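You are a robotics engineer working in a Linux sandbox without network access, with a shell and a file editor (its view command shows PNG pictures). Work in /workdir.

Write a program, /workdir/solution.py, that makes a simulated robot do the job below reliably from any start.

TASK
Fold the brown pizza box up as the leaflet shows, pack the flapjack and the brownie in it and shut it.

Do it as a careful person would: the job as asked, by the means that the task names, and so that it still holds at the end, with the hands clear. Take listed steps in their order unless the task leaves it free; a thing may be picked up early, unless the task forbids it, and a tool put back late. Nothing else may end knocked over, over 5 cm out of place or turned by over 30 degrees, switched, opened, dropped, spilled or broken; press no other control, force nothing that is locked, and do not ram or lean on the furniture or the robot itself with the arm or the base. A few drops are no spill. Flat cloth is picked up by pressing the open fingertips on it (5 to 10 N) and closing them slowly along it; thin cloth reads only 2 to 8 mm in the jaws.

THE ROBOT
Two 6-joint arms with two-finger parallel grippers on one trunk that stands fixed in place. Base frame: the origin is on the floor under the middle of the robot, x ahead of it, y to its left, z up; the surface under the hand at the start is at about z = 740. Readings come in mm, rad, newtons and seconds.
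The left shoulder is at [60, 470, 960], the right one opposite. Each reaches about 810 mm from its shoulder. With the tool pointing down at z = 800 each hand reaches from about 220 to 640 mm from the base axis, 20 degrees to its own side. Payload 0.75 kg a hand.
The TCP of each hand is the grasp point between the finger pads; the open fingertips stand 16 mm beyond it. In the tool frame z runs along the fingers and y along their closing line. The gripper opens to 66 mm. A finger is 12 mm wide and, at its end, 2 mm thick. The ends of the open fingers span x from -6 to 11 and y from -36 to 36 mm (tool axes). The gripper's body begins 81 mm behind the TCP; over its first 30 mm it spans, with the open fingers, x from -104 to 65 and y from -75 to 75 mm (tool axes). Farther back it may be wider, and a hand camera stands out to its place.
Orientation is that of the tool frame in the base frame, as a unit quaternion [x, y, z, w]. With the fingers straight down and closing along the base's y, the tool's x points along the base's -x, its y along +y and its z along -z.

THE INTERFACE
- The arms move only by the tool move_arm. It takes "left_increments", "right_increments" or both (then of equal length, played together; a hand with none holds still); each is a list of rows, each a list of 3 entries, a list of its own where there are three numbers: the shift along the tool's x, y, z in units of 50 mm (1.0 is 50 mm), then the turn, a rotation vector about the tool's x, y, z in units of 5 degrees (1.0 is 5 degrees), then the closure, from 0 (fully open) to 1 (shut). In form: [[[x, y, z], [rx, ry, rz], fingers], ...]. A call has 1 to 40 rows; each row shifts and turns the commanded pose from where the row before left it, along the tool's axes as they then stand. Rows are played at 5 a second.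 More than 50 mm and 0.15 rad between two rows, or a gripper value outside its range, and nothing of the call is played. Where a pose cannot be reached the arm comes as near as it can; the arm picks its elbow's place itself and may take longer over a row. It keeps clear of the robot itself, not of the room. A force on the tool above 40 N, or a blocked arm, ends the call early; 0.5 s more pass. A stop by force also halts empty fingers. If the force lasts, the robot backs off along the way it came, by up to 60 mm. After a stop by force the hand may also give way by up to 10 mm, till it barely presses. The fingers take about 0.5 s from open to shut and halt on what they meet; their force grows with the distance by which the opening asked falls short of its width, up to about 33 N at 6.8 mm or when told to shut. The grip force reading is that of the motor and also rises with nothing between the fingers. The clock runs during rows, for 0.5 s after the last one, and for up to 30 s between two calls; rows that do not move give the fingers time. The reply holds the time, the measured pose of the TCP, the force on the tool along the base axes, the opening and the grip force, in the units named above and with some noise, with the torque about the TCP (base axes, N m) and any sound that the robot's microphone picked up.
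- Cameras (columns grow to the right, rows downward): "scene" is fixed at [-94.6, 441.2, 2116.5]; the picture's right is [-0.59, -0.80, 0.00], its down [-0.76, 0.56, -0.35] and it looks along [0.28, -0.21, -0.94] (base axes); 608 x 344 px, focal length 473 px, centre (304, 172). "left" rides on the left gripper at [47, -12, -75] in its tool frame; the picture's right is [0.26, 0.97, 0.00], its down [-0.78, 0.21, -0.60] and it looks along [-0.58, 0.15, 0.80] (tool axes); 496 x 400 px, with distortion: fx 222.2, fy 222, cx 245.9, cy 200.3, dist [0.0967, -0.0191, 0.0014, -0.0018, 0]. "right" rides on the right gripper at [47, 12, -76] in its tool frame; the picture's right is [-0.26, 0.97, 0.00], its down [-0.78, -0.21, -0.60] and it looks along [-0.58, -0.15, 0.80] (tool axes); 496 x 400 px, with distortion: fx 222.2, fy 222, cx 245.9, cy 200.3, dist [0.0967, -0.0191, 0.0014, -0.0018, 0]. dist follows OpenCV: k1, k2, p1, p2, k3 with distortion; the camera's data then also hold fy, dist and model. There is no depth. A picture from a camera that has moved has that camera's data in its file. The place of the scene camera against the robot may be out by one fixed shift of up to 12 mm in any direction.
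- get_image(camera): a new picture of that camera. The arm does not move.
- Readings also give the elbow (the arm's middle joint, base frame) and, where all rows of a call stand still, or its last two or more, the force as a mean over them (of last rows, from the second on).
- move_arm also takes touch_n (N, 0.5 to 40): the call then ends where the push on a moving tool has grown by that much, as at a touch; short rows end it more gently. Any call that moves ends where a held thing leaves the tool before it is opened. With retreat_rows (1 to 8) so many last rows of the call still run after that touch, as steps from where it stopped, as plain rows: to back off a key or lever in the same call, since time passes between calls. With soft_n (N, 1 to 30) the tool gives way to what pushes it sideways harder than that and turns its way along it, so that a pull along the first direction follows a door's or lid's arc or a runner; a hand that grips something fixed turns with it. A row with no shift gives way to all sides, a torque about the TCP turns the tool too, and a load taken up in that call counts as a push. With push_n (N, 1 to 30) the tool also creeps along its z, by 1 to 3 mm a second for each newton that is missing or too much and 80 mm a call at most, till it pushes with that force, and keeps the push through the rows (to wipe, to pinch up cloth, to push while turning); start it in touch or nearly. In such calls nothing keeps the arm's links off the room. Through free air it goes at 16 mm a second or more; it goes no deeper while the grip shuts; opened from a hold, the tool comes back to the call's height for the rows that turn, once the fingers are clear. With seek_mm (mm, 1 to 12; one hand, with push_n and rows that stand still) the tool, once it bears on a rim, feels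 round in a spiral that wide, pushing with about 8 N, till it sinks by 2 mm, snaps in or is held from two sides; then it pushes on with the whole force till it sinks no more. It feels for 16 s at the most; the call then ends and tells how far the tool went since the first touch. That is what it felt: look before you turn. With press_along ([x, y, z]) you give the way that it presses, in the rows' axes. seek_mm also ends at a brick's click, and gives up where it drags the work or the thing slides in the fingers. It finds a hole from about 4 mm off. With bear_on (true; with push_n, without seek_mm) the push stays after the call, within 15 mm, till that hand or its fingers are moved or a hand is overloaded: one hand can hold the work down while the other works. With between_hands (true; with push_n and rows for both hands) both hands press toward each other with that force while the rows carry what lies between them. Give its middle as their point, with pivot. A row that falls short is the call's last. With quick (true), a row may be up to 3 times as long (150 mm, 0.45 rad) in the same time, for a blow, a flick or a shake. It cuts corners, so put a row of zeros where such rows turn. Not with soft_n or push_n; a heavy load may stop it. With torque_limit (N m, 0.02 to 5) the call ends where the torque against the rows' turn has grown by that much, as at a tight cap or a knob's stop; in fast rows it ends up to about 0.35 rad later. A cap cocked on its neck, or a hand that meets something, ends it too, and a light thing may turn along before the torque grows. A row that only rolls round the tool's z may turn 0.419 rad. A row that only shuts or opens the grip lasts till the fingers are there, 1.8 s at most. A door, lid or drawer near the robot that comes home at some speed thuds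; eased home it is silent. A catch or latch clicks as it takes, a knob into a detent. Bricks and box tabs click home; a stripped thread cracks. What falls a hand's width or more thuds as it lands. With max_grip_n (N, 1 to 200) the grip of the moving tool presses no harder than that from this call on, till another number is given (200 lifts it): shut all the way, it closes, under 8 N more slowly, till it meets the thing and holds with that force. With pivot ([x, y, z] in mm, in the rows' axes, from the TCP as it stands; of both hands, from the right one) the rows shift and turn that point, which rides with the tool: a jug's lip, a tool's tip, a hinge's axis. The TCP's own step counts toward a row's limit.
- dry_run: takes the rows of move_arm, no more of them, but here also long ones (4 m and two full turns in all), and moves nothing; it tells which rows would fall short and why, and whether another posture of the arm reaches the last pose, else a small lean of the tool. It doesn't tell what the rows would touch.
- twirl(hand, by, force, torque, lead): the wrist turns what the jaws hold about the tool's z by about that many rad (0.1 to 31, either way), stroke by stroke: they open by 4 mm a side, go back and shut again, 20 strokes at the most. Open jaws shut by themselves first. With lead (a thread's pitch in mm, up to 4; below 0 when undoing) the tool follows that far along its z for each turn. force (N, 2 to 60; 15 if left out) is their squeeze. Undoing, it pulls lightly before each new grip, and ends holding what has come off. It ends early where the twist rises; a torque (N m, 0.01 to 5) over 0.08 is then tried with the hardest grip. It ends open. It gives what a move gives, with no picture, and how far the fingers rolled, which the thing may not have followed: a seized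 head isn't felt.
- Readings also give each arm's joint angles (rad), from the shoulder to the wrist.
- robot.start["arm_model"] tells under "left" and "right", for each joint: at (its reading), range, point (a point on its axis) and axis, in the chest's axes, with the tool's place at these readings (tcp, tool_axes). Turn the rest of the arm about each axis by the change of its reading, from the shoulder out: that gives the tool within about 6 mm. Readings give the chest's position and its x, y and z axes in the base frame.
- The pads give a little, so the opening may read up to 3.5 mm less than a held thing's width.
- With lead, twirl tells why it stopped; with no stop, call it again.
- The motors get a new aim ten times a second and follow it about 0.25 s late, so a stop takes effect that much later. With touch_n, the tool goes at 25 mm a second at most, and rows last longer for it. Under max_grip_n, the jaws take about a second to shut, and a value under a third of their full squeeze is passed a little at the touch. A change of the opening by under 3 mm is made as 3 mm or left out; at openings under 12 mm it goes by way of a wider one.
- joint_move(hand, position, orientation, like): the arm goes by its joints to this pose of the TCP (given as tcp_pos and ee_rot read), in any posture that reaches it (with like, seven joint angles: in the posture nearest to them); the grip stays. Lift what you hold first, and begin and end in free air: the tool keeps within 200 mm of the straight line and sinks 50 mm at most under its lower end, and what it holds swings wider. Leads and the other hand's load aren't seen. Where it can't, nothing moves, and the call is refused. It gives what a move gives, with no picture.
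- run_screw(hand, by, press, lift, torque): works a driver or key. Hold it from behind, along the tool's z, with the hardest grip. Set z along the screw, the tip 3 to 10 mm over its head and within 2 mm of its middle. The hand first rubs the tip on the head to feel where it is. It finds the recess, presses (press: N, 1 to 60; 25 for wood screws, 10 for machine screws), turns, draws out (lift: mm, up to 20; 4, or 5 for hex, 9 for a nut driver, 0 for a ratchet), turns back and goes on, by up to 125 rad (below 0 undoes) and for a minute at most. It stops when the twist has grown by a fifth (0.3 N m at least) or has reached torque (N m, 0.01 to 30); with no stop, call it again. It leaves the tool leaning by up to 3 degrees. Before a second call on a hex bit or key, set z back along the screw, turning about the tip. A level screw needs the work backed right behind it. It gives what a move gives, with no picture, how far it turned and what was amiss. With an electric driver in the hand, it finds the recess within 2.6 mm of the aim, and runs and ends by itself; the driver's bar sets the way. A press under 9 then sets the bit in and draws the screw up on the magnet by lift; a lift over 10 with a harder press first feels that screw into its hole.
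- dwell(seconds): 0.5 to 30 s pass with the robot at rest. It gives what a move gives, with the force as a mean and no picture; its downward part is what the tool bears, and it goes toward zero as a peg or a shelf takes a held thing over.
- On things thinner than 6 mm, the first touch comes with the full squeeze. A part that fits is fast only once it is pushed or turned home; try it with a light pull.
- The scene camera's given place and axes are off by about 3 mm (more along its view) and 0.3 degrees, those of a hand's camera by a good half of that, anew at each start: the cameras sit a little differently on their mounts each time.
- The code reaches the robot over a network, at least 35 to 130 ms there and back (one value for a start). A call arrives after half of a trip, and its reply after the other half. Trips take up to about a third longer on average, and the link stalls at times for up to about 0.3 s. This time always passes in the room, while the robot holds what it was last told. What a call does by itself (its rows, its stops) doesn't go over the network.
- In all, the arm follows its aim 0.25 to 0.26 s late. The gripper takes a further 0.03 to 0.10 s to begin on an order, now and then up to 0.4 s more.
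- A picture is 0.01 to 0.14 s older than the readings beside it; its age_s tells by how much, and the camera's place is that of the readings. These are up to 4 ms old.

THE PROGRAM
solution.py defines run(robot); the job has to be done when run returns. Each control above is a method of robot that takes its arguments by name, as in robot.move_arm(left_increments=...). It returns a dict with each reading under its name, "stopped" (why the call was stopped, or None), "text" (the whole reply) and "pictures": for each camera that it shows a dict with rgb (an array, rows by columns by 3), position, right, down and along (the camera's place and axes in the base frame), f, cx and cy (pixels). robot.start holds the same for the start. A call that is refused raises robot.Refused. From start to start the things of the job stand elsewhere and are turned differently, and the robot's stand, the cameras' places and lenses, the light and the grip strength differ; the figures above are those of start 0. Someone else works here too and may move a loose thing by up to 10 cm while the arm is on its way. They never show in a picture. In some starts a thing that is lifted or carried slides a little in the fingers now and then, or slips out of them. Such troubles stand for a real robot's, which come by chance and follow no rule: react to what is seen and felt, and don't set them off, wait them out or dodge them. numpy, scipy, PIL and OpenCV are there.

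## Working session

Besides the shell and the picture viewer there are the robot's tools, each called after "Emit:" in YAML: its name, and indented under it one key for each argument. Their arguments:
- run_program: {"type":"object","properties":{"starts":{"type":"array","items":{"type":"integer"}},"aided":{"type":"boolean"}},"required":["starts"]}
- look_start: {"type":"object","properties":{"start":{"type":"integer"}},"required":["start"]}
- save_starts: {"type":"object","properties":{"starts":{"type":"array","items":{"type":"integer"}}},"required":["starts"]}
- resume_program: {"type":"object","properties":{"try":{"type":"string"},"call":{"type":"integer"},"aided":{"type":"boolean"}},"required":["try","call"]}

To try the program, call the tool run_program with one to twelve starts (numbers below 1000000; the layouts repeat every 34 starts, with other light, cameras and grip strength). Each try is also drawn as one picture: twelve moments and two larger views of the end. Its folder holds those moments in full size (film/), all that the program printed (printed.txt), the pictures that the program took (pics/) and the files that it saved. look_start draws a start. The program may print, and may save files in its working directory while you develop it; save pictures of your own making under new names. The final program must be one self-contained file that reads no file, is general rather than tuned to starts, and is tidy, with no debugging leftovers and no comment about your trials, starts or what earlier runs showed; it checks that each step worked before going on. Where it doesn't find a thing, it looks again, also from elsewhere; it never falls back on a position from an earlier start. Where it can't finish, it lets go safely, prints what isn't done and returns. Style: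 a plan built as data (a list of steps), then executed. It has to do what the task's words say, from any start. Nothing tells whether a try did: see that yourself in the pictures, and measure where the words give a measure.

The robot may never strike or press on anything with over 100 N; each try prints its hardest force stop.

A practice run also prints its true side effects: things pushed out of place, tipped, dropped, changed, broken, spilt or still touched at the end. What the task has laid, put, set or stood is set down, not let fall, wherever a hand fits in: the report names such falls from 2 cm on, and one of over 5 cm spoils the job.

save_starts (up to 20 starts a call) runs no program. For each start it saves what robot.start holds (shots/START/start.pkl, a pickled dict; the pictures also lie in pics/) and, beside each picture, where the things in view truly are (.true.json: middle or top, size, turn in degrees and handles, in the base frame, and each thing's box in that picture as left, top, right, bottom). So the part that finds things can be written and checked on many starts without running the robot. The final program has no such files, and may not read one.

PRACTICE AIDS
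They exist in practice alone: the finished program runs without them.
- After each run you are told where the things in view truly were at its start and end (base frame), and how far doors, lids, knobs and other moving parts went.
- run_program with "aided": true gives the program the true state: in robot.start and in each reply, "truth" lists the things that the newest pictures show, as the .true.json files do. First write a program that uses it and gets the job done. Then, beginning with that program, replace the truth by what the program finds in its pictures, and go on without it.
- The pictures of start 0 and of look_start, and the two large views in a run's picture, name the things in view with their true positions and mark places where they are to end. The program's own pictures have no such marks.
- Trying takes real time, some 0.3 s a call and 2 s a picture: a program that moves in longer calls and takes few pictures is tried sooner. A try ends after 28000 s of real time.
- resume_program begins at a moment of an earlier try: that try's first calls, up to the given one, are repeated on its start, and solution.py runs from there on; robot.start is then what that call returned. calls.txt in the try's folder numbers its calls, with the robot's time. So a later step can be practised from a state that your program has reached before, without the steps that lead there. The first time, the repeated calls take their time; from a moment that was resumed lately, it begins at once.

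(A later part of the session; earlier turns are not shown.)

View /tmp/m.png

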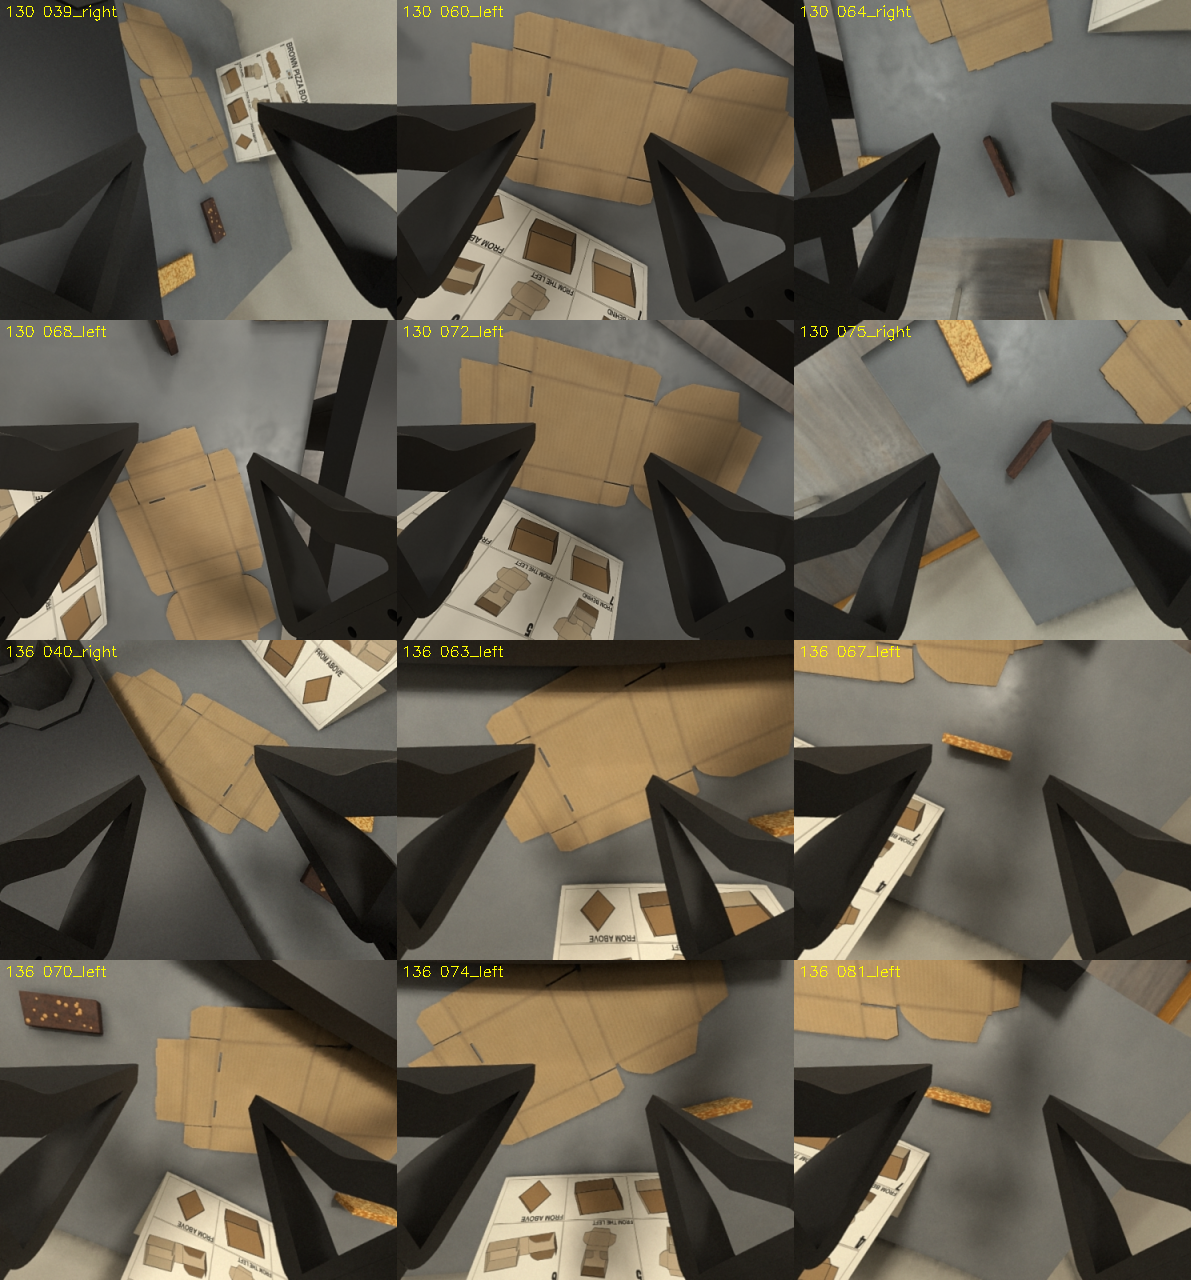

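```bash
cd /workdir && ls && wc -l src/*.py && md5sum solution.py dev/solution_083.py && cat src/c_box.py
```

```text
dev
log.txt
pics
py
runs
shots
solution.py
src
start0
   119 src/a_geometry.py
   209 src/b_arm.py
   159 src/c_box.py
   337 src/d_vision.py
   269 src/e_rig.py
   188 src/f_roles.py
   500 src/g_steps.py
   143 src/h_plan.py
   128 src/i_look.py
    68 src/j_move.py
   287 src/k_bars.py
    95 src/l_run.py
  2502 total
e0d8356c93454c8b1f4025a071a7dff6  solution.py
e0d8356c93454c8b1f4025a071a7dff6  dev/solution_083.py


# ---------------------------------------------------------------- the things
# Box frame: origin under the middle of the base, x to the right side wall, y toward the lid.

CARD = 3.0
PARKING = 6.0                          # what it costs to lay a bar aside, where a move of the box costs about 3


@dataclass
class Panel:
    outline: np.ndarray                # on the flat blank
    parent: str = ''
    hinge: tuple = (0, 0, 0)           # a point of the crease, and the way from the panel across it

    @property
    def crease(self):
        """A frame on the table under the crease, its x pointing away from the panel."""
        return shift(*self.hinge[:2]) @ turn('z', self.hinge[2])


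def both_sides(half):
    return np.array(half + [(-x, y) for x, y in reversed(half)], float)


def blank_panels():
    panels = {
        'base': Panel(both_sides([(86.5, -91.5), (86.5, 91.5)])),
        'front wall': Panel(both_sides([(88, -148.5), (88, -91.5)]), 'base', (0, -91.5, 90)),
        'wall top': Panel(both_sides([(84.2, -155.4), (84.2, -148.5)]), 'front wall', (0, -148.5, 90)),
        'inner wall': Panel(both_sides([(34, -211.5), (35, -214.5), (63, -214.5), (64, -211.5), (81.4, -211.5),
                                        (84.2, -155.4)]), 'wall top', (0, -155.4, 90)),
        'back wall': Panel(both_sides([(88, 91.5), (88, 148.5)]), 'base', (0, 91.5, -90)),
        'lid': Panel(both_sides([(83.5, 148.5), (83.5, 322)]), 'back wall', (0, 148.5, -90)),
        'flap': Panel(both_sides([(78.3, 322), (66.4, 372)]), 'lid', (0, 322, -90)),
    }
    wall = np.array([(86.5, -88.3), (144.2, -88.3), (144.2, 88.3), (86.5, 88.3)])
    ear = np.array([(89, 88.3), (142.4, 88.3), (142.4, 126.5), (132.5, 148.2), (89, 148.2)])
    wing = np.array([(82, 154), (92, 156.7), (104, 164.3), (115.5, 178.5), (124, 192.5), (132, 209.5), (132, 296.5),
                     (82, 316.3)])
    for side, u in (('right', 1), ('left', -1)):
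        panels[f'{side} wall'] = Panel(wall * [u, 1], 'base', (86.5 * u, 0, 90 + 90 * u))
        panels[f'{side} wing'] = Panel(wing * [u, 1], 'lid', (82 * u, 250, 90 + 90 * u))
        for end, v in (('back', 1), ('front', -1)):
            panels[f'{side} {end} ear'] = Panel(ear * [u, v], f'{side} wall', (86.5 * u, 88.3 * v, -90 * v))
    return panels


def rim(outline, spacing, inset=0.0):
    """Points along an outline, and the way outward at each."""
    ahead = np.roll(outline, -1, 0)
    sense = np.sign((outline[:, 0] * ahead[:, 1] - outline[:, 1] * ahead[:, 0]).sum())
    points, normals = [], []
    for a, b in zip(outline, ahead):
        length, along = norm(b - a), unit(b - a)
        if length > 3 * inset:
            for s in np.linspace(inset, length - inset, int((length - 2 * inset) / spacing + 1.5)):
                points.append(a + along * s)
                normals.append(sense * np.array([along[1], -along[0]]))
    return np.array(points), np.array(normals)


def with_column(points, value):
    return np.c_[points, np.broadcast_to(value, len(points))]


class Shape:
    """Flat panels joined by creases. Its state is x, y, yaw and one angle for each panel."""

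    def __init__(self, panels, thickness):
        self.panels, self.thickness, self.names = panels, thickness, list(panels)
        self.pivots = [p.crease @ shift(z=thickness / 2) for p in panels.values()]
        rims = [rim(p.outline, 5, 3) for p in panels.values()]
        self.rim, self.normal = np.vstack([r[0] for r in rims]), np.vstack([r[1] for r in rims])
        self.owner = np.concatenate([np.full(len(r[0]), k) for k, r in enumerate(rims)])
        self.border = [rim(p.outline, 20)[0] for p in panels.values()]

    def parts(self, state):
        """For each panel, the pose that takes it from the flat blank to its place."""
        poses = {'': on_table(state[..., 0], state[..., 1], state[..., 2])}
        for k, ((name, panel), pivot) in enumerate(zip(self.panels.items(), self.pivots)):
            poses[name] = poses[panel.parent] @ pivot @ turn('y', state[..., 3 + k]) @ inv(pivot)
        return np.stack([poses[name] for name in self.names], -3)

    def state(self, angles, place=(0, 0, 0)):
        return np.r_[place, [angles.get(name, 0.0) for name in self.names]]

    def outlines(self, state):
        """For each panel, points round its underside where it is now."""
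        return [apply(part, with_column(border, 0)) for part, border in zip(self.parts(state), self.border)]

    def balls(self, state, without=()):
        points = []
        for name, pose, border in zip(self.names, self.parts(state), self.border):
            middle = border.mean(0)
            for scale in (1, .65, .3) if np.ptp(border, axis=0).min() > 100 else (1,):
                if name not in without:
                    points.append(apply(pose, with_column(middle + scale * (border - middle), self.thickness / 2)))
        return with_column(np.vstack(points), self.thickness / 2)


BOX = Shape(blank_panels(), CARD)
BAR = Shape({'bar': Panel(both_sides([(26, -62.5), (26, 62.5)]))}, 16.0)
BAR_BALLS = BAR.balls(BAR.state({})) - [0, 0, TABLE, 0]
CARRIED_BALLS = np.vstack([BAR_BALLS, BAR_BALLS - abs(BAR_BALLS[:, 1:2]) * [0, 0, .25, 0]])     # an end may droop
# Weights for the logarithms of red, green and blue, over the table's, and a constant: 1 on that bar, 0 on card.
TINTS = {'flapjack': (-7.5, 14.4, -6.9, -.7), 'brownie': (5.7, -9.1, 3.4, 0)}


class Thing:
    """What is believed about one thing: its state and the covariance of that."""

    def __init__(self, shape, place):
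        self.shape, self.state = shape, shape.state({}, place)
        self.cov = np.eye(len(self.state)) * 1e-6

    @property
    def pose(self):
        return on_table(*self.state[:3])

    @property
    def angles(self):
        return dict(zip(self.shape.names, self.state[3:]))

    def expect(self, index, value, spread):
        self.state[index] = value
        self.cov[index], self.cov[:, index] = 0, 0
        self.cov[index, index] = np.square(spread)

    def expect_place(self, place, mm, degrees):
        self.expect([0, 1, 2], place, [mm, mm, degrees])

    def expect_angles(self, angles, spread):
        for name, angle in angles.items():
            self.expect(3 + self.shape.names.index(name), angle, spread)

    def roughly(self, mm, degrees, fold_degrees=0):
        """The same belief, but less sure of the place and of the creases that are folded."""
        belief = Thing(self.shape, self.state[:3])
        belief.expect_place(self.state[:3], mm, degrees)
        belief.expect_angles({name: angle for name, angle in self.angles.items() if abs(angle) > 3}, fold_degrees)
        return belief

    def balls(self):
        return self.shape.balls(self.state)


class Bar(Thing):
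    def __init__(self, name):
        super().__init__(BAR, (400, 0, 0))
        self.name = name
        self.lost = True               # it may lie elsewhere
        self.height = 0.0              # of what it lies on
        self.parking = PARKING
        self.handed_on = False         # it has been laid down for the other arm to take

    @property
    def pose(self):
        return shift(z=self.height) @ super().pose
```

```bash
cd /workdir && cat src/k_bars.py
```

```text
# ---------------------------------------------------------------- handling the bars

BAR_GRIP = 4.0                         # well under what dents them
LIFT = 42.0
HANDY = 6.0                            # with this much to spare, a bar is within reach
# Held so lightly, a bar droops unless it is taken by its middle.
GRIP_TILTS, GRIP_ROLLS = grid(range(-50, 51, 10), (0, 180)).T
GRIPS = shift(0, 6 * sin(GRIP_TILTS), 4 + 5 * sin(abs(GRIP_TILTS))) @ pointing(90, GRIP_TILTS, GRIP_ROLLS)
GRIP_COSTS = abs(GRIP_TILTS) / 12
ALL_GRIPS = slice(None)
PACKING_GRIPS = abs(GRIP_TILTS) <= 20  # these fit into the box
PLAIN_GRIPS = GRIP_TILTS % 20 == 0
# Where shut fingers may touch a bar to nudge it: frames whose x points the way that they go.
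SIDE_CONTACTS = [turn('z', heading) @ shift(-26, along) for heading in (0, 180) for along in (-35, 0, 35)]
SIDE_CONTACTS += [turn('z', heading) @ shift(-62.5) for heading in (90, 270)]
TOP_CONTACTS = [shift(x, y, BAR.thickness) @ turn('z', heading)
                for x, y, heading in grid((-12, 12), (-42, 0, 42), range(0, 360, 45))]
TOP_TOUCH = 3.0                        # enough to draw a bar along, and well under what dents it
NUDGE_TILTS = np.array([0, 10, 20, 30, 38, 44, 50])
GYRATION = 56.0                        # how far from its middle the friction under a bar acts


def spare_at(rig, arm, poses, gap, bar):
    """How much an arm has to spare with its hand at each of the poses, where it may touch only that bar.
    With no bar given, the loose things do not count."""
    spare = np.minimum(arm.solve(poses)[1], ENOUGH)
    able = spare > 0
    if able.any():
        balls = placed(poses[able], hand_balls(gap))
        loose = 2 * apart(balls, thinned(rig.room.loose_balls(bar), 12)) + 8 if bar else np.inf
        spare[able] = np.minimum(spare[able], np.minimum(rig.room.clearance(balls), loose).min(1))
    return spare


def grip_spare(rig, arm, bar, poses, grips=ALL_GRIPS):
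    """For each pose of a bar and each grip, how much the arm has to spare in taking it or laying it down so."""
    hands = poses[..., None, :, :] @ GRIPS[grips]
    spare = np.minimum(*(spare_at(rig, arm, shift(z=z) @ hands, OPEN, bar) for z in (0, 50))) - GRIP_COSTS[grips]
    return np.minimum(spare, rig.room.clearance(placed(poses, BAR_BALLS)).min(-1, keepdims=True) + 18)


def ease(rig, poses, grips=PACKING_GRIPS):
    """How much an arm has to spare in reaching for a bar at each of the poses, in the best of these grips."""
    return np.max([grip_spare(rig, arm, None, poses, grips) for arm in rig.arms], (0, -1))


def bar_room(rig, bar, poses):
    """How much room a bar has on the table at each of the poses."""
    balls = placed(poses, BAR_BALLS)
    room = np.minimum(rig.room.clearance(balls, low=True), apart(balls, thinned(rig.room.loose_balls(bar), 12)) + 8)
    return np.minimum(room, rig.room.support(balls[..., :3]) - 15).min(-1)


def settle(rig, arm, way):
    """Go to a waypoint, and tell the shift that makes up for how far off the fingers come to rest."""
    rig.go(arm, [replace(way, rest=1)])
    return shift(*(way.pose - arm.tip)[:3, 3].clip(-4, 4) / 2)


def check_bar(arm):
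    if not arm.holds_bar:
        raise Trouble(f'the {arm.name} hand has no bar in it')


def take_bar(rig, arm, bar, grip):
    rig.travel_to(arm, shift(z=50) @ bar.pose @ grip, OPEN)
    rig.confirm(arm, bar)
    correction = settle(rig, arm, Way(shift(z=22) @ bar.pose @ grip))
    rig.confirm(arm, bar)
    pose = correction @ bar.pose @ grip
    rig.go(arm, [Way(shift(z=22) @ pose), Way(pose, pace=8)])
    rig.go(arm, [Way(pose, 0, rest=7)], max_grip_n=BAR_GRIP)
    check_bar(arm)
    rig.go(arm, [Way(shift(z=LIFT) @ pose, 0, pace=8)])
    check_bar(arm)


def lay_bar(rig, arm, bar, grip, target, height):
    """Carry the bar that is held to so high over its target, lower it, let go and rise again."""
    pose = target @ grip
    rig.travel_to(arm, shift(z=height) @ pose, 0, bar, grip)
    pose = settle(rig, arm, Way(shift(z=15) @ pose, 0, pace=12)) @ pose
    check_bar(arm)
    rig.go(arm, [Way(pose, 0, pace=4, rest=1)])
    free = arm.width + 9
    rig.go(arm, [Way(pose, free, rest=4)])
    rig.room.put(bar, place_of(target))
    rig.go(arm, [Way(shift(z=max(height, 50)) @ pose, free, pace=12)], max_grip_n=FULL_GRIP)


def move_bar(rig, arm, bar, grip, target, height):
    """Take a bar to the target. If that fails while the bar is still held, it is laid back."""
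    bar.lost = True
    take_bar(rig, arm, bar, grip)
    try:
        lay_bar(rig, arm, bar, grip, target, height)
    except Trouble:
        if arm.holds_bar:
            arm.sync()
            lay_bar(rig, arm, bar, grip, bar.pose, LIFT)
        else:
            bar.expect_place(place_of(arm.tip @ inv(grip)), 30, 30)
        raise


def hindrance(clashes):
    """How bad it is to be in the way of these needs: the sooner the worse."""
    return np.r_[100, .85 ** np.arange(1, len(clashes))] @ clashes


def bar_hindrance(bar, needs):
    return hindrance([bar.height > 0 or in_the_way(bar, *need) for need in needs])


def parking_spots(rig, bar, needs, most):
    """Poses for a bar and their merit. Best are those clear of all needs; of use are those that hinder less than
    so much, and those from which an arm can take the bar on to one of these."""
    room = rig.room
    poses = on_table(*grid(range(-10, 790, 30), range(-610, 950, 30), range(0, 180, 30)).T)
    poses = poses[(room.support(poses[:, :3, 3]) > 55) & (cdist(poses[:, :3, 3], room.cut_off).min(1) > 90)]
    poses = poses[bar_room(rig, bar, poses) > 15]
    poses = poses[ease(rig, poses) > 2 * HANDY]
    gaps = np.array([bar_gap(poses[:, None], thinned(floor, 8), on_table(*places[::-2].T)).min(1)
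                     for floor, places in needs])
    hinders = hindrance(gaps < BAR_GAP + 6)
    merit = np.where(hinders > 0, gaps[0].clip(0, 45) / 9 - 3 * hinders, 24 + gaps.min(0).clip(0, 65) / 5)
    merit = direct = np.where(hinders <= most, merit, -np.inf)
    for arm in () if bar.handed_on else rig.arms:
        spare = grip_spare(rig, arm, bar, poses, PLAIN_GRIPS)
        onward = np.where(spare > 8, direct[:, None], -np.inf).max(0, initial=-np.inf)
        merit = np.maximum(merit, np.where(spare > 10, onward + spare / 4, -np.inf).max(1) - 14)
    return poses[np.isfinite(merit)], merit[np.isfinite(merit)]


def parking_options(rig, bar, spots, merit):
    """Score, arm, grip and pose for laying a bar on one of the spots."""
    for arm in rig.arms:
        pick = grip_spare(rig, arm, bar, bar.pose)
        for k, about in itertools.product(np.flatnonzero(pick > 0), (0, 180)):
            targets = spots @ turn('z', about)
            spare = np.minimum(grip_spare(rig, arm, bar, targets, [k])[:, 0], pick[k])
            far = norm((targets - bar.pose)[:, :3, 3], axis=1)
            turned = abs(wrap(atan(targets[:, 1, 0], targets[:, 0, 0]) - bar.state[2]))
            scores = merit - far / 120 - turned / 60 - np.maximum(14 - spare, 0) ** 2 / 20
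            scores[(spare < 2) | (far + turned < 25)] = -np.inf
            best = np.argsort(-scores)[:6]
            yield from ((scores[n], arm, GRIPS[k], targets[n]) for n in best if scores[n] > -np.inf)


def park(rig, bar, needs, most=0):
    """Lay a bar aside, where it hinders the needs by so much at the most. Tells whether there was a place for it."""
    for _ in range(6):
        options = list(parking_options(rig, bar, *parking_spots(rig, bar, needs, most)))
        if not options:
            break
        _, arm, grip, target = max(options, key=lambda option: option[0])
        start, end = (arm.solve(shift(z=LIFT) @ pose @ grip)[0] for pose in (bar.pose, target))
        if rig.route(arm, start, end, 0, bar, grip) is not None:
            move_bar(rig, arm, bar, grip, target, LIFT)
            rig.confirm(arm, bar)
            bar.lost, bar.handed_on = False, bar_hindrance(bar, needs) > most
            rig.go_home(arm)
            return True
        rig.room.cut_off.append(target[:3, 3])
    return False


def pushed(contact, far):
    """Where a bar gets to, in its own frame, when a finger goes so far along the x of a frame on its side."""
    pose = shift()
    for _ in range(int(far / 5)):
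        lever = (pose @ contact - pose)[1::-1, 3] * [-1, 1] / GYRATION
        step = np.linalg.solve(np.eye(2) + np.outer(lever, lever), 5 * contact[:2, 0])
        pose = shift(*step) @ pose @ turn('z', np.degrees(lever @ step / GYRATION))
    return pose


def stroke(rig, arm, bar, contact, far):
    """The waypoints, in the bar's frame, by which shut fingers best go so far from a contact, and their merit.
    The fingers may lean differently at the two ends."""
    azimuth, roll, tilt = grid(range(0, 360, 20), range(0, 360, 90), NUDGE_TILTS).T
    hands = shift(z=5 * sin(tilt)) @ pointing(azimuth, tilt, roll)
    if contact[2, 3] > 0:
        along, load = np.array([0, 0, far, far]), -TOP_TOUCH * UP
    else:
        overhang = 12 * np.tan(np.radians(tilt + 15)) * np.maximum(-cos(azimuth), 0)
        along, load, hands = np.array([-9, -9, far, far - 8]), 0 * UP, shift(-7 - overhang, 0, 4) @ hands
    points = contact @ shift(along, 0, np.array([45, 0, 0, 45]))
    poses = (points[:, None] @ hands).reshape(2, 2, -1, len(NUDGE_TILTS), 4, 4)
    spare = spare_at(rig, arm, bar.pose @ poses, 0, bar).min(1)
    merit = np.where(spare > -1, np.minimum(spare, 16) - NUDGE_TILTS / 8, -np.inf)
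    k = merit.max(2).min(0).argmax()
    above, start, end, away = np.vstack([poses[n, :, k, merit[n, k].argmax()] for n in (0, 1)])
    ways = [Way(above, 0), Way(start, 0, load, pace=8, rest=1), Way(end, 0, load, pace=8), Way(away, 0, pace=8)]
    return merit.max(2)[:, k].min(), ways


def nudging_options(rig, bar, contacts):
    """Score, arm, waypoints and the bar's move for the strokes that make it easier to reach."""
    for contact, far in itertools.product(contacts, (30, 50, 70, 90)):
        moved = np.array([pushed(contact, part * far) for part in (0, .5, 1)])
        room = bar_room(rig, bar, bar.pose @ moved)
        reach = np.minimum([ease(rig, bar.pose @ moved, grips) for grips in (PACKING_GRIPS, ALL_GRIPS)], 16).mean(0)
        if room[1:].min() >= min(10, room[0] - 3) and reach[-1] > reach[0] + 4:
            for arm in rig.arms:
                merit, ways = stroke(rig, arm, bar, contact, far)
                if merit > -np.inf:
                    yield merit + reach[-1] - far / 25, arm, ways, moved[-1]


def nudge(rig, bar, contacts):
    """Slide a bar that is hard to reach along the table by one of the contacts. Tells whether that could be done."""
    options = [] if ease(rig, bar.pose) > HANDY else list(nudging_options(rig, bar, contacts))
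    if not options:
        return False
    _, arm, (above, *ways), move = max(options, key=lambda option: option[0])
    bar.lost = True
    rig.travel_to(arm, bar.pose @ above.pose, 0)
    rig.confirm(arm, bar)
    rig.go(arm, ways, bar.pose)
    bar.expect_place(place_of(bar.pose @ move), 12, 10)
    rig.go_home(arm)
    return True


def make_way(rig, bar, needs):
    """Do what can be done about a bar that is in the way of a need. Tells whether to choose the box's places anew."""
    hinders = bar_hindrance(bar, needs)
    if not hinders:
        return False
    if park(rig, bar, needs, hinders / 2) or bar.parking > PARKING and nudge(rig, bar, SIDE_CONTACTS):
        bar.parking = 2 * PARKING
        return True
    bar.parking *= 3
    return bar.parking < 30 * PARKING


class Pack(Step):
    """Lay a bar across the base of the box."""
    order = ('put', 'leave')

    def __init__(self, bar, v, front):
        self.bar, self.slot = bar, shift(0, v, CARD) @ turn('z', 90)
        self.front = front             # the bar has to lie behind this line

    @property
    def title(self):
        return f'pack the {self.bar.name}'

    def situation(self, angles):
        return tuple(np.round(self.bar.state / 5))

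    def make_ready(self, rig, later):
        """A bar that is hard to reach waits till the other is out of the way, and is then brought nearer."""
        box, spare = rig.room.box, ease(rig, self.bar.pose)
        if spare > HANDY:
            return False
        if isinstance(later[0], Pack) and ease(rig, later[0].bar.pose) > spare:
            self.bar, later[0].bar = later[0].bar, self.bar
            return True
        needs = [(floor_balls([box.angles]), box.state[None, :3])]
        return nudge(rig, self.bar, SIDE_CONTACTS) or park(rig, self.bar, needs) or nudge(rig, self.bar, TOP_CONTACTS)

    def parts(self, angles):
        return [(self.packing(grip, cost, about) for grip, cost in zip(GRIPS, GRIP_COSTS) for about in (0, 180))]

    def packing(self, grip, cost, about):
        put, pick = self.slot @ turn('z', about) @ grip, self.bar.pose @ grip
        return Role({'put': [Way(shift(z=75) @ put, 0), Way(put, 0)], 'leave': [Way(shift(z=75) @ put, 60)]}, cost,
                    (shift(z=50) @ pick, pick))

    def perform(self, rig, hand):
        grip = inv(self.bar.pose) @ hand.role.pick[-1]
        move_bar(rig, hand.arm, self.bar, grip, rig.room.box.pose @ hand.role.beats['put'][-1].pose @ inv(grip), 75)

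    def done(self, rig):
        room, bar = rig.room, self.bar
        for aside in ASIDE[:2]:
            if bar.lost:
                find_bar([rig.look_over(room.box.pose[:3, 3], aside)], room, bar)
        u, v, _ = apply(inv(room.box.pose) @ bar.pose, with_column(BAR.border[0], 0)).T
        if bar.lost or abs(u).max() > 90 or v.max() > 93 or v.min() < self.front:
            return False
        room.bars.remove(bar)
        return True
```

```bash
cd /workdir && cat src/i_look.py src/l_run.py
```

```text
# ---------------------------------------------------------------- keeping track of the things

ASIDE = [(0, 0), (-130, 0), (0, 130), (0, -130)]       # where to look from, one after another
CLEAR_LEAD = 120                       # pixels by which one guess has to beat the others
WORK_MIDDLE = np.array([400, 100, TABLE])


def varied(postures, count, start):
    """So many postures that differ as much as can be, in a handy order."""
    weight = np.array([2, 2, 2, 1, 1.5, .7])
    chosen = [postures[norm(postures - start, axis=1).argmin()]]
    while len(chosen) < count:
        chosen.append(postures[cdist(postures * weight, np.array(chosen) * weight).min(1).argmax()])
    tours = [[chosen[0], *rest] for rest in itertools.permutations(chosen[1:])]
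    return min(tours, key=lambda tour: norm(np.diff(tour, axis=0), axis=1).sum())


def look_around(rig, target, count):
    """Views of the target, so many from each hand."""
    views = []
    for arm in rig.arms:
        for far in range(380, 700, 50):
            postures = rig.viewpoints(arm, target, [far, far + 60], [0, 15, 28, 40, 50])
            if len(postures) > 60:
                break
        for q in varied(postures, count, arm.goal) if len(postures) else []:
            with suppress(Trouble):
                rig.travel(arm, q, OPEN)
                views.append(rig.look(arm))
        rig.go_home(arm)
    return views


def survey(rig, bars):
    """Find the blank, calibrate both arms on it, and find the leaflet and the bars."""
    room, pictures = rig.room, rig.robot.start['pictures']
    first = [View(pictures['scene'])] + [View(pictures[arm.name], arm) for arm in rig.arms]
    for arm in sorted(rig.arms, key=lambda arm: -arm.tip[2, 3]):
        rig.go_home(arm)
    for attempt in range(3):
        scene = rig.look()
        views = look_around(rig, WORK_MIDDLE, 2) if attempt else first
        room.box = find_box([scene] + views, [{}], np.arange(-180, 180, 6.), LOOSE)
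        if room.box:
            views = look_around(rig, apply(room.box.pose, np.array([[0, 20, 0]]))[0], 6)
            if calibrate(rig.arms, views, room.box):
                room.leaflet = find_leaflet(table_map([scene] + views))
                if room.leaflet is not None:
                    break
    else:
        raise Trouble('the blank and the leaflet were not both found')
    rig.wait(.5)
    for arm in rig.arms:
        arm.sync()
    for bar in bars:
        if not find_bar([scene] + views, room, bar):
            seek_bar(rig, bar)
        room.bars.append(bar)


def seek_bar(rig, bar):
    """Look for a lost bar where the scene's camera suggests, where it last was, and then along the table."""
    views = [rig.look()]
    place, score = likeliest_place(views, rig.room, bar)
    targets = [np.r_[place[:2], TABLE]] * int(score > .9) + [bar.pose[:3, 3]]
    for target in targets + list(apply(rig.room.leaflet, grid([-230], (-250, 0, -500, 250, 500), [0]))):
        with suppress(Trouble):
            views.append(rig.look_over(target, height=380))
            if find_bar(views[-1:], rig.room, bar):
                return
    raise Trouble(f'the {bar.name} was not found')


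def miss_bars(view, room):
    """Note the bars that ought to show in a view and do not."""
    for bar in room.bars:
        belief = bar.roughly(4, 2)
        fit = fit_outline(view.of_bar(bar, room.box), BAR, belief.state, belief.cov, TIGHT, NARROW)
        bar.lost |= fit.due > 25 and (fit.share < .4 or norm(fit.state[:2] - bar.state[:2]) > 10)


def seek_box(rig, guesses):
    """Find the box anew, folded as in one of the guesses."""
    box = rig.room.box
    for aside in ASIDE:
        views = [rig.look(), rig.look_over(apply(box.pose, np.array([[0, 60, 0]]))[0], aside, 450)]
        yaws = box.state[2] + np.arange(-60, 61, 6.)
        found = find_box(views, [box.angles | guess for guess in guesses], yaws, TIGHT)
        if found:
            return box.expect_place(found.state[:3], 8, 3)
    raise Trouble('the box was not found')


def inspect(rig, guesses, focus=(0, 0), beside=(0, 0)):
    """Find out by looking where the box lies, which guess about its angles holds, and how large they are.

    Where the pictures do not tell the guesses apart, the first is taken.
    """
    box = rig.room.box
    for attempt, least_share in enumerate((.72, .6)):
        beliefs, scores, seen = [], np.zeros(len(guesses)), False
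        scores[0] = CLEAR_LEAD / 2
        for guess in guesses:
            belief = box.roughly(10, 3, 3)
            belief.expect_angles(guess, 12)
            beliefs.append(belief)
        for aside in ASIDE[:3]:
            view = rig.look_over(apply(box.pose, np.array([[*focus, 0]]))[0], np.add(beside, aside))
            fits = [fit_outline(view, BOX, belief.state, belief.cov, TIGHT, WIDE[2:]) for belief in beliefs]
            if max(fit.share for fit in fits) < least_share:
                continue
            for belief, fit in zip(beliefs, fits):
                belief.state, belief.cov = fit.state, fit.cov
            surest = max(fits, key=lambda fit: fit.share)
            scores += view.agreement(BOX, [np.r_[surest.state[:3], fit.state[3:]] for fit in fits], surest.camera)
            best, seen = beliefs[scores.argmax()], True
            rivals = [score for score, belief in zip(scores, beliefs) if abs(belief.state - best.state).max() > 25]
            if scores.max() > max(rivals, default=0) + CLEAR_LEAD:
                break
        if seen:
            box.state, box.cov = best.state, best.cov
            miss_bars(view, rig.room)
            return
        if attempt == 0:
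            seek_box(rig, guesses)
    raise Trouble('the box does not look as it should')


# ---------------------------------------------------------------- the plan and carrying it out

ATTEMPTS = 6
PREPARATIONS = 20                      # moves of the box or the bars ahead of one step


def make_plan(flapjack, brownie):
    """The leaflet's steps, with the bars packed before the lid is shut."""
    return [
        *[Crease(f'{side} wall', 57.7, 89, 85, [f'{side} front ear', f'{side} back ear']) for side in SIDES],
        *[Ear(side, end) for end in ('front', 'back') for side in SIDES],
        RaiseFront(),
        RollFront(),
        *[Crease(f'{side} wing', 50, 91, 86) for side in SIDES],
        Crease('flap', 50, 62, 45),
        RaiseLid(),
        Pack(flapjack, 36, 2),
        Pack(brownie, -31, -88),
        Shut(),
    ]


def prepare(rig, stations, steps):
    """Bring the box to where the first of the steps can be done, with no bar in the way. Gives its cast."""
    room, moves = rig.room, 0
    for _ in range(PREPARATIONS):
        for bar in room.bars:
            if bar.lost:
                seek_bar(rig, bar)
        if steps[0].make_ready(rig, steps[1:]):
            continue
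        needs = stations.needs(steps, stations.choose(steps, moves))
        if any(make_way(rig, bar, needs) for bar in room.bars):
            continue
        floor, places = needs[0]
        blocking = [bar for bar in room.bars if in_the_way(bar, floor, places, 4)]
        if any(nudge(rig, bar, TOP_CONTACTS) for bar in blocking):
            continue
        if blocking:
            raise Trouble('a bar is in the way')
        if len(places) == 1:
            return Casting(rig, steps[0], room.box.angles).best(places[0])
        Slide().along(rig, places)
        rig.withdraw()
        inspect(rig, [{}])
        moves += 1
    raise Trouble('the box did not get to its place')


def seen_done(rig, step, guesses):
    """Take the hands away and look whether the step has worked."""
    for _ in range(2):
        rig.recover()
        try:
            inspect(rig, guesses, step.focus)
            return step.done(rig)
        except Trouble as trouble:
            print(f'{step.title}: {trouble}')
    raise Trouble('the box cannot be made out')


def carry_out(rig, stations, steps):
    """Do the first of the steps, till it is seen to be done."""
    step = steps[0]
    for _ in range(ATTEMPTS):
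        guesses = [{}]
        try:
            cast = prepare(rig, stations, steps)
            guesses += step.mishaps + step.course[-1:]
            lead, *helps = cast.roles
            step.perform(rig, Hand(rig, cast.arm, lead), *(Hand(rig, rig.other(cast.arm), role) for role in helps))
            guesses.reverse()
        except Trouble as trouble:
            print(f'{step.title}: {trouble}')
        if seen_done(rig, step, guesses):
            return
    raise Trouble(f'could not {step.title}')


def run(robot):
    rig, bars = Rig(robot), [Bar(name) for name in TINTS]
    plan = make_plan(*bars)
    try:
        survey(rig, bars)
        stations = Stations(rig)
        while plan:
            carry_out(rig, stations, plan)
            plan.pop(0)
        print('The box is folded, packed and shut.')
    except (Trouble, robot.Refused) as trouble:
        print(f'Given up: {trouble}. Not done:', '; '.join(step.title for step in plan))
        with suppress(Trouble, robot.Refused):
            rig.recover()
```

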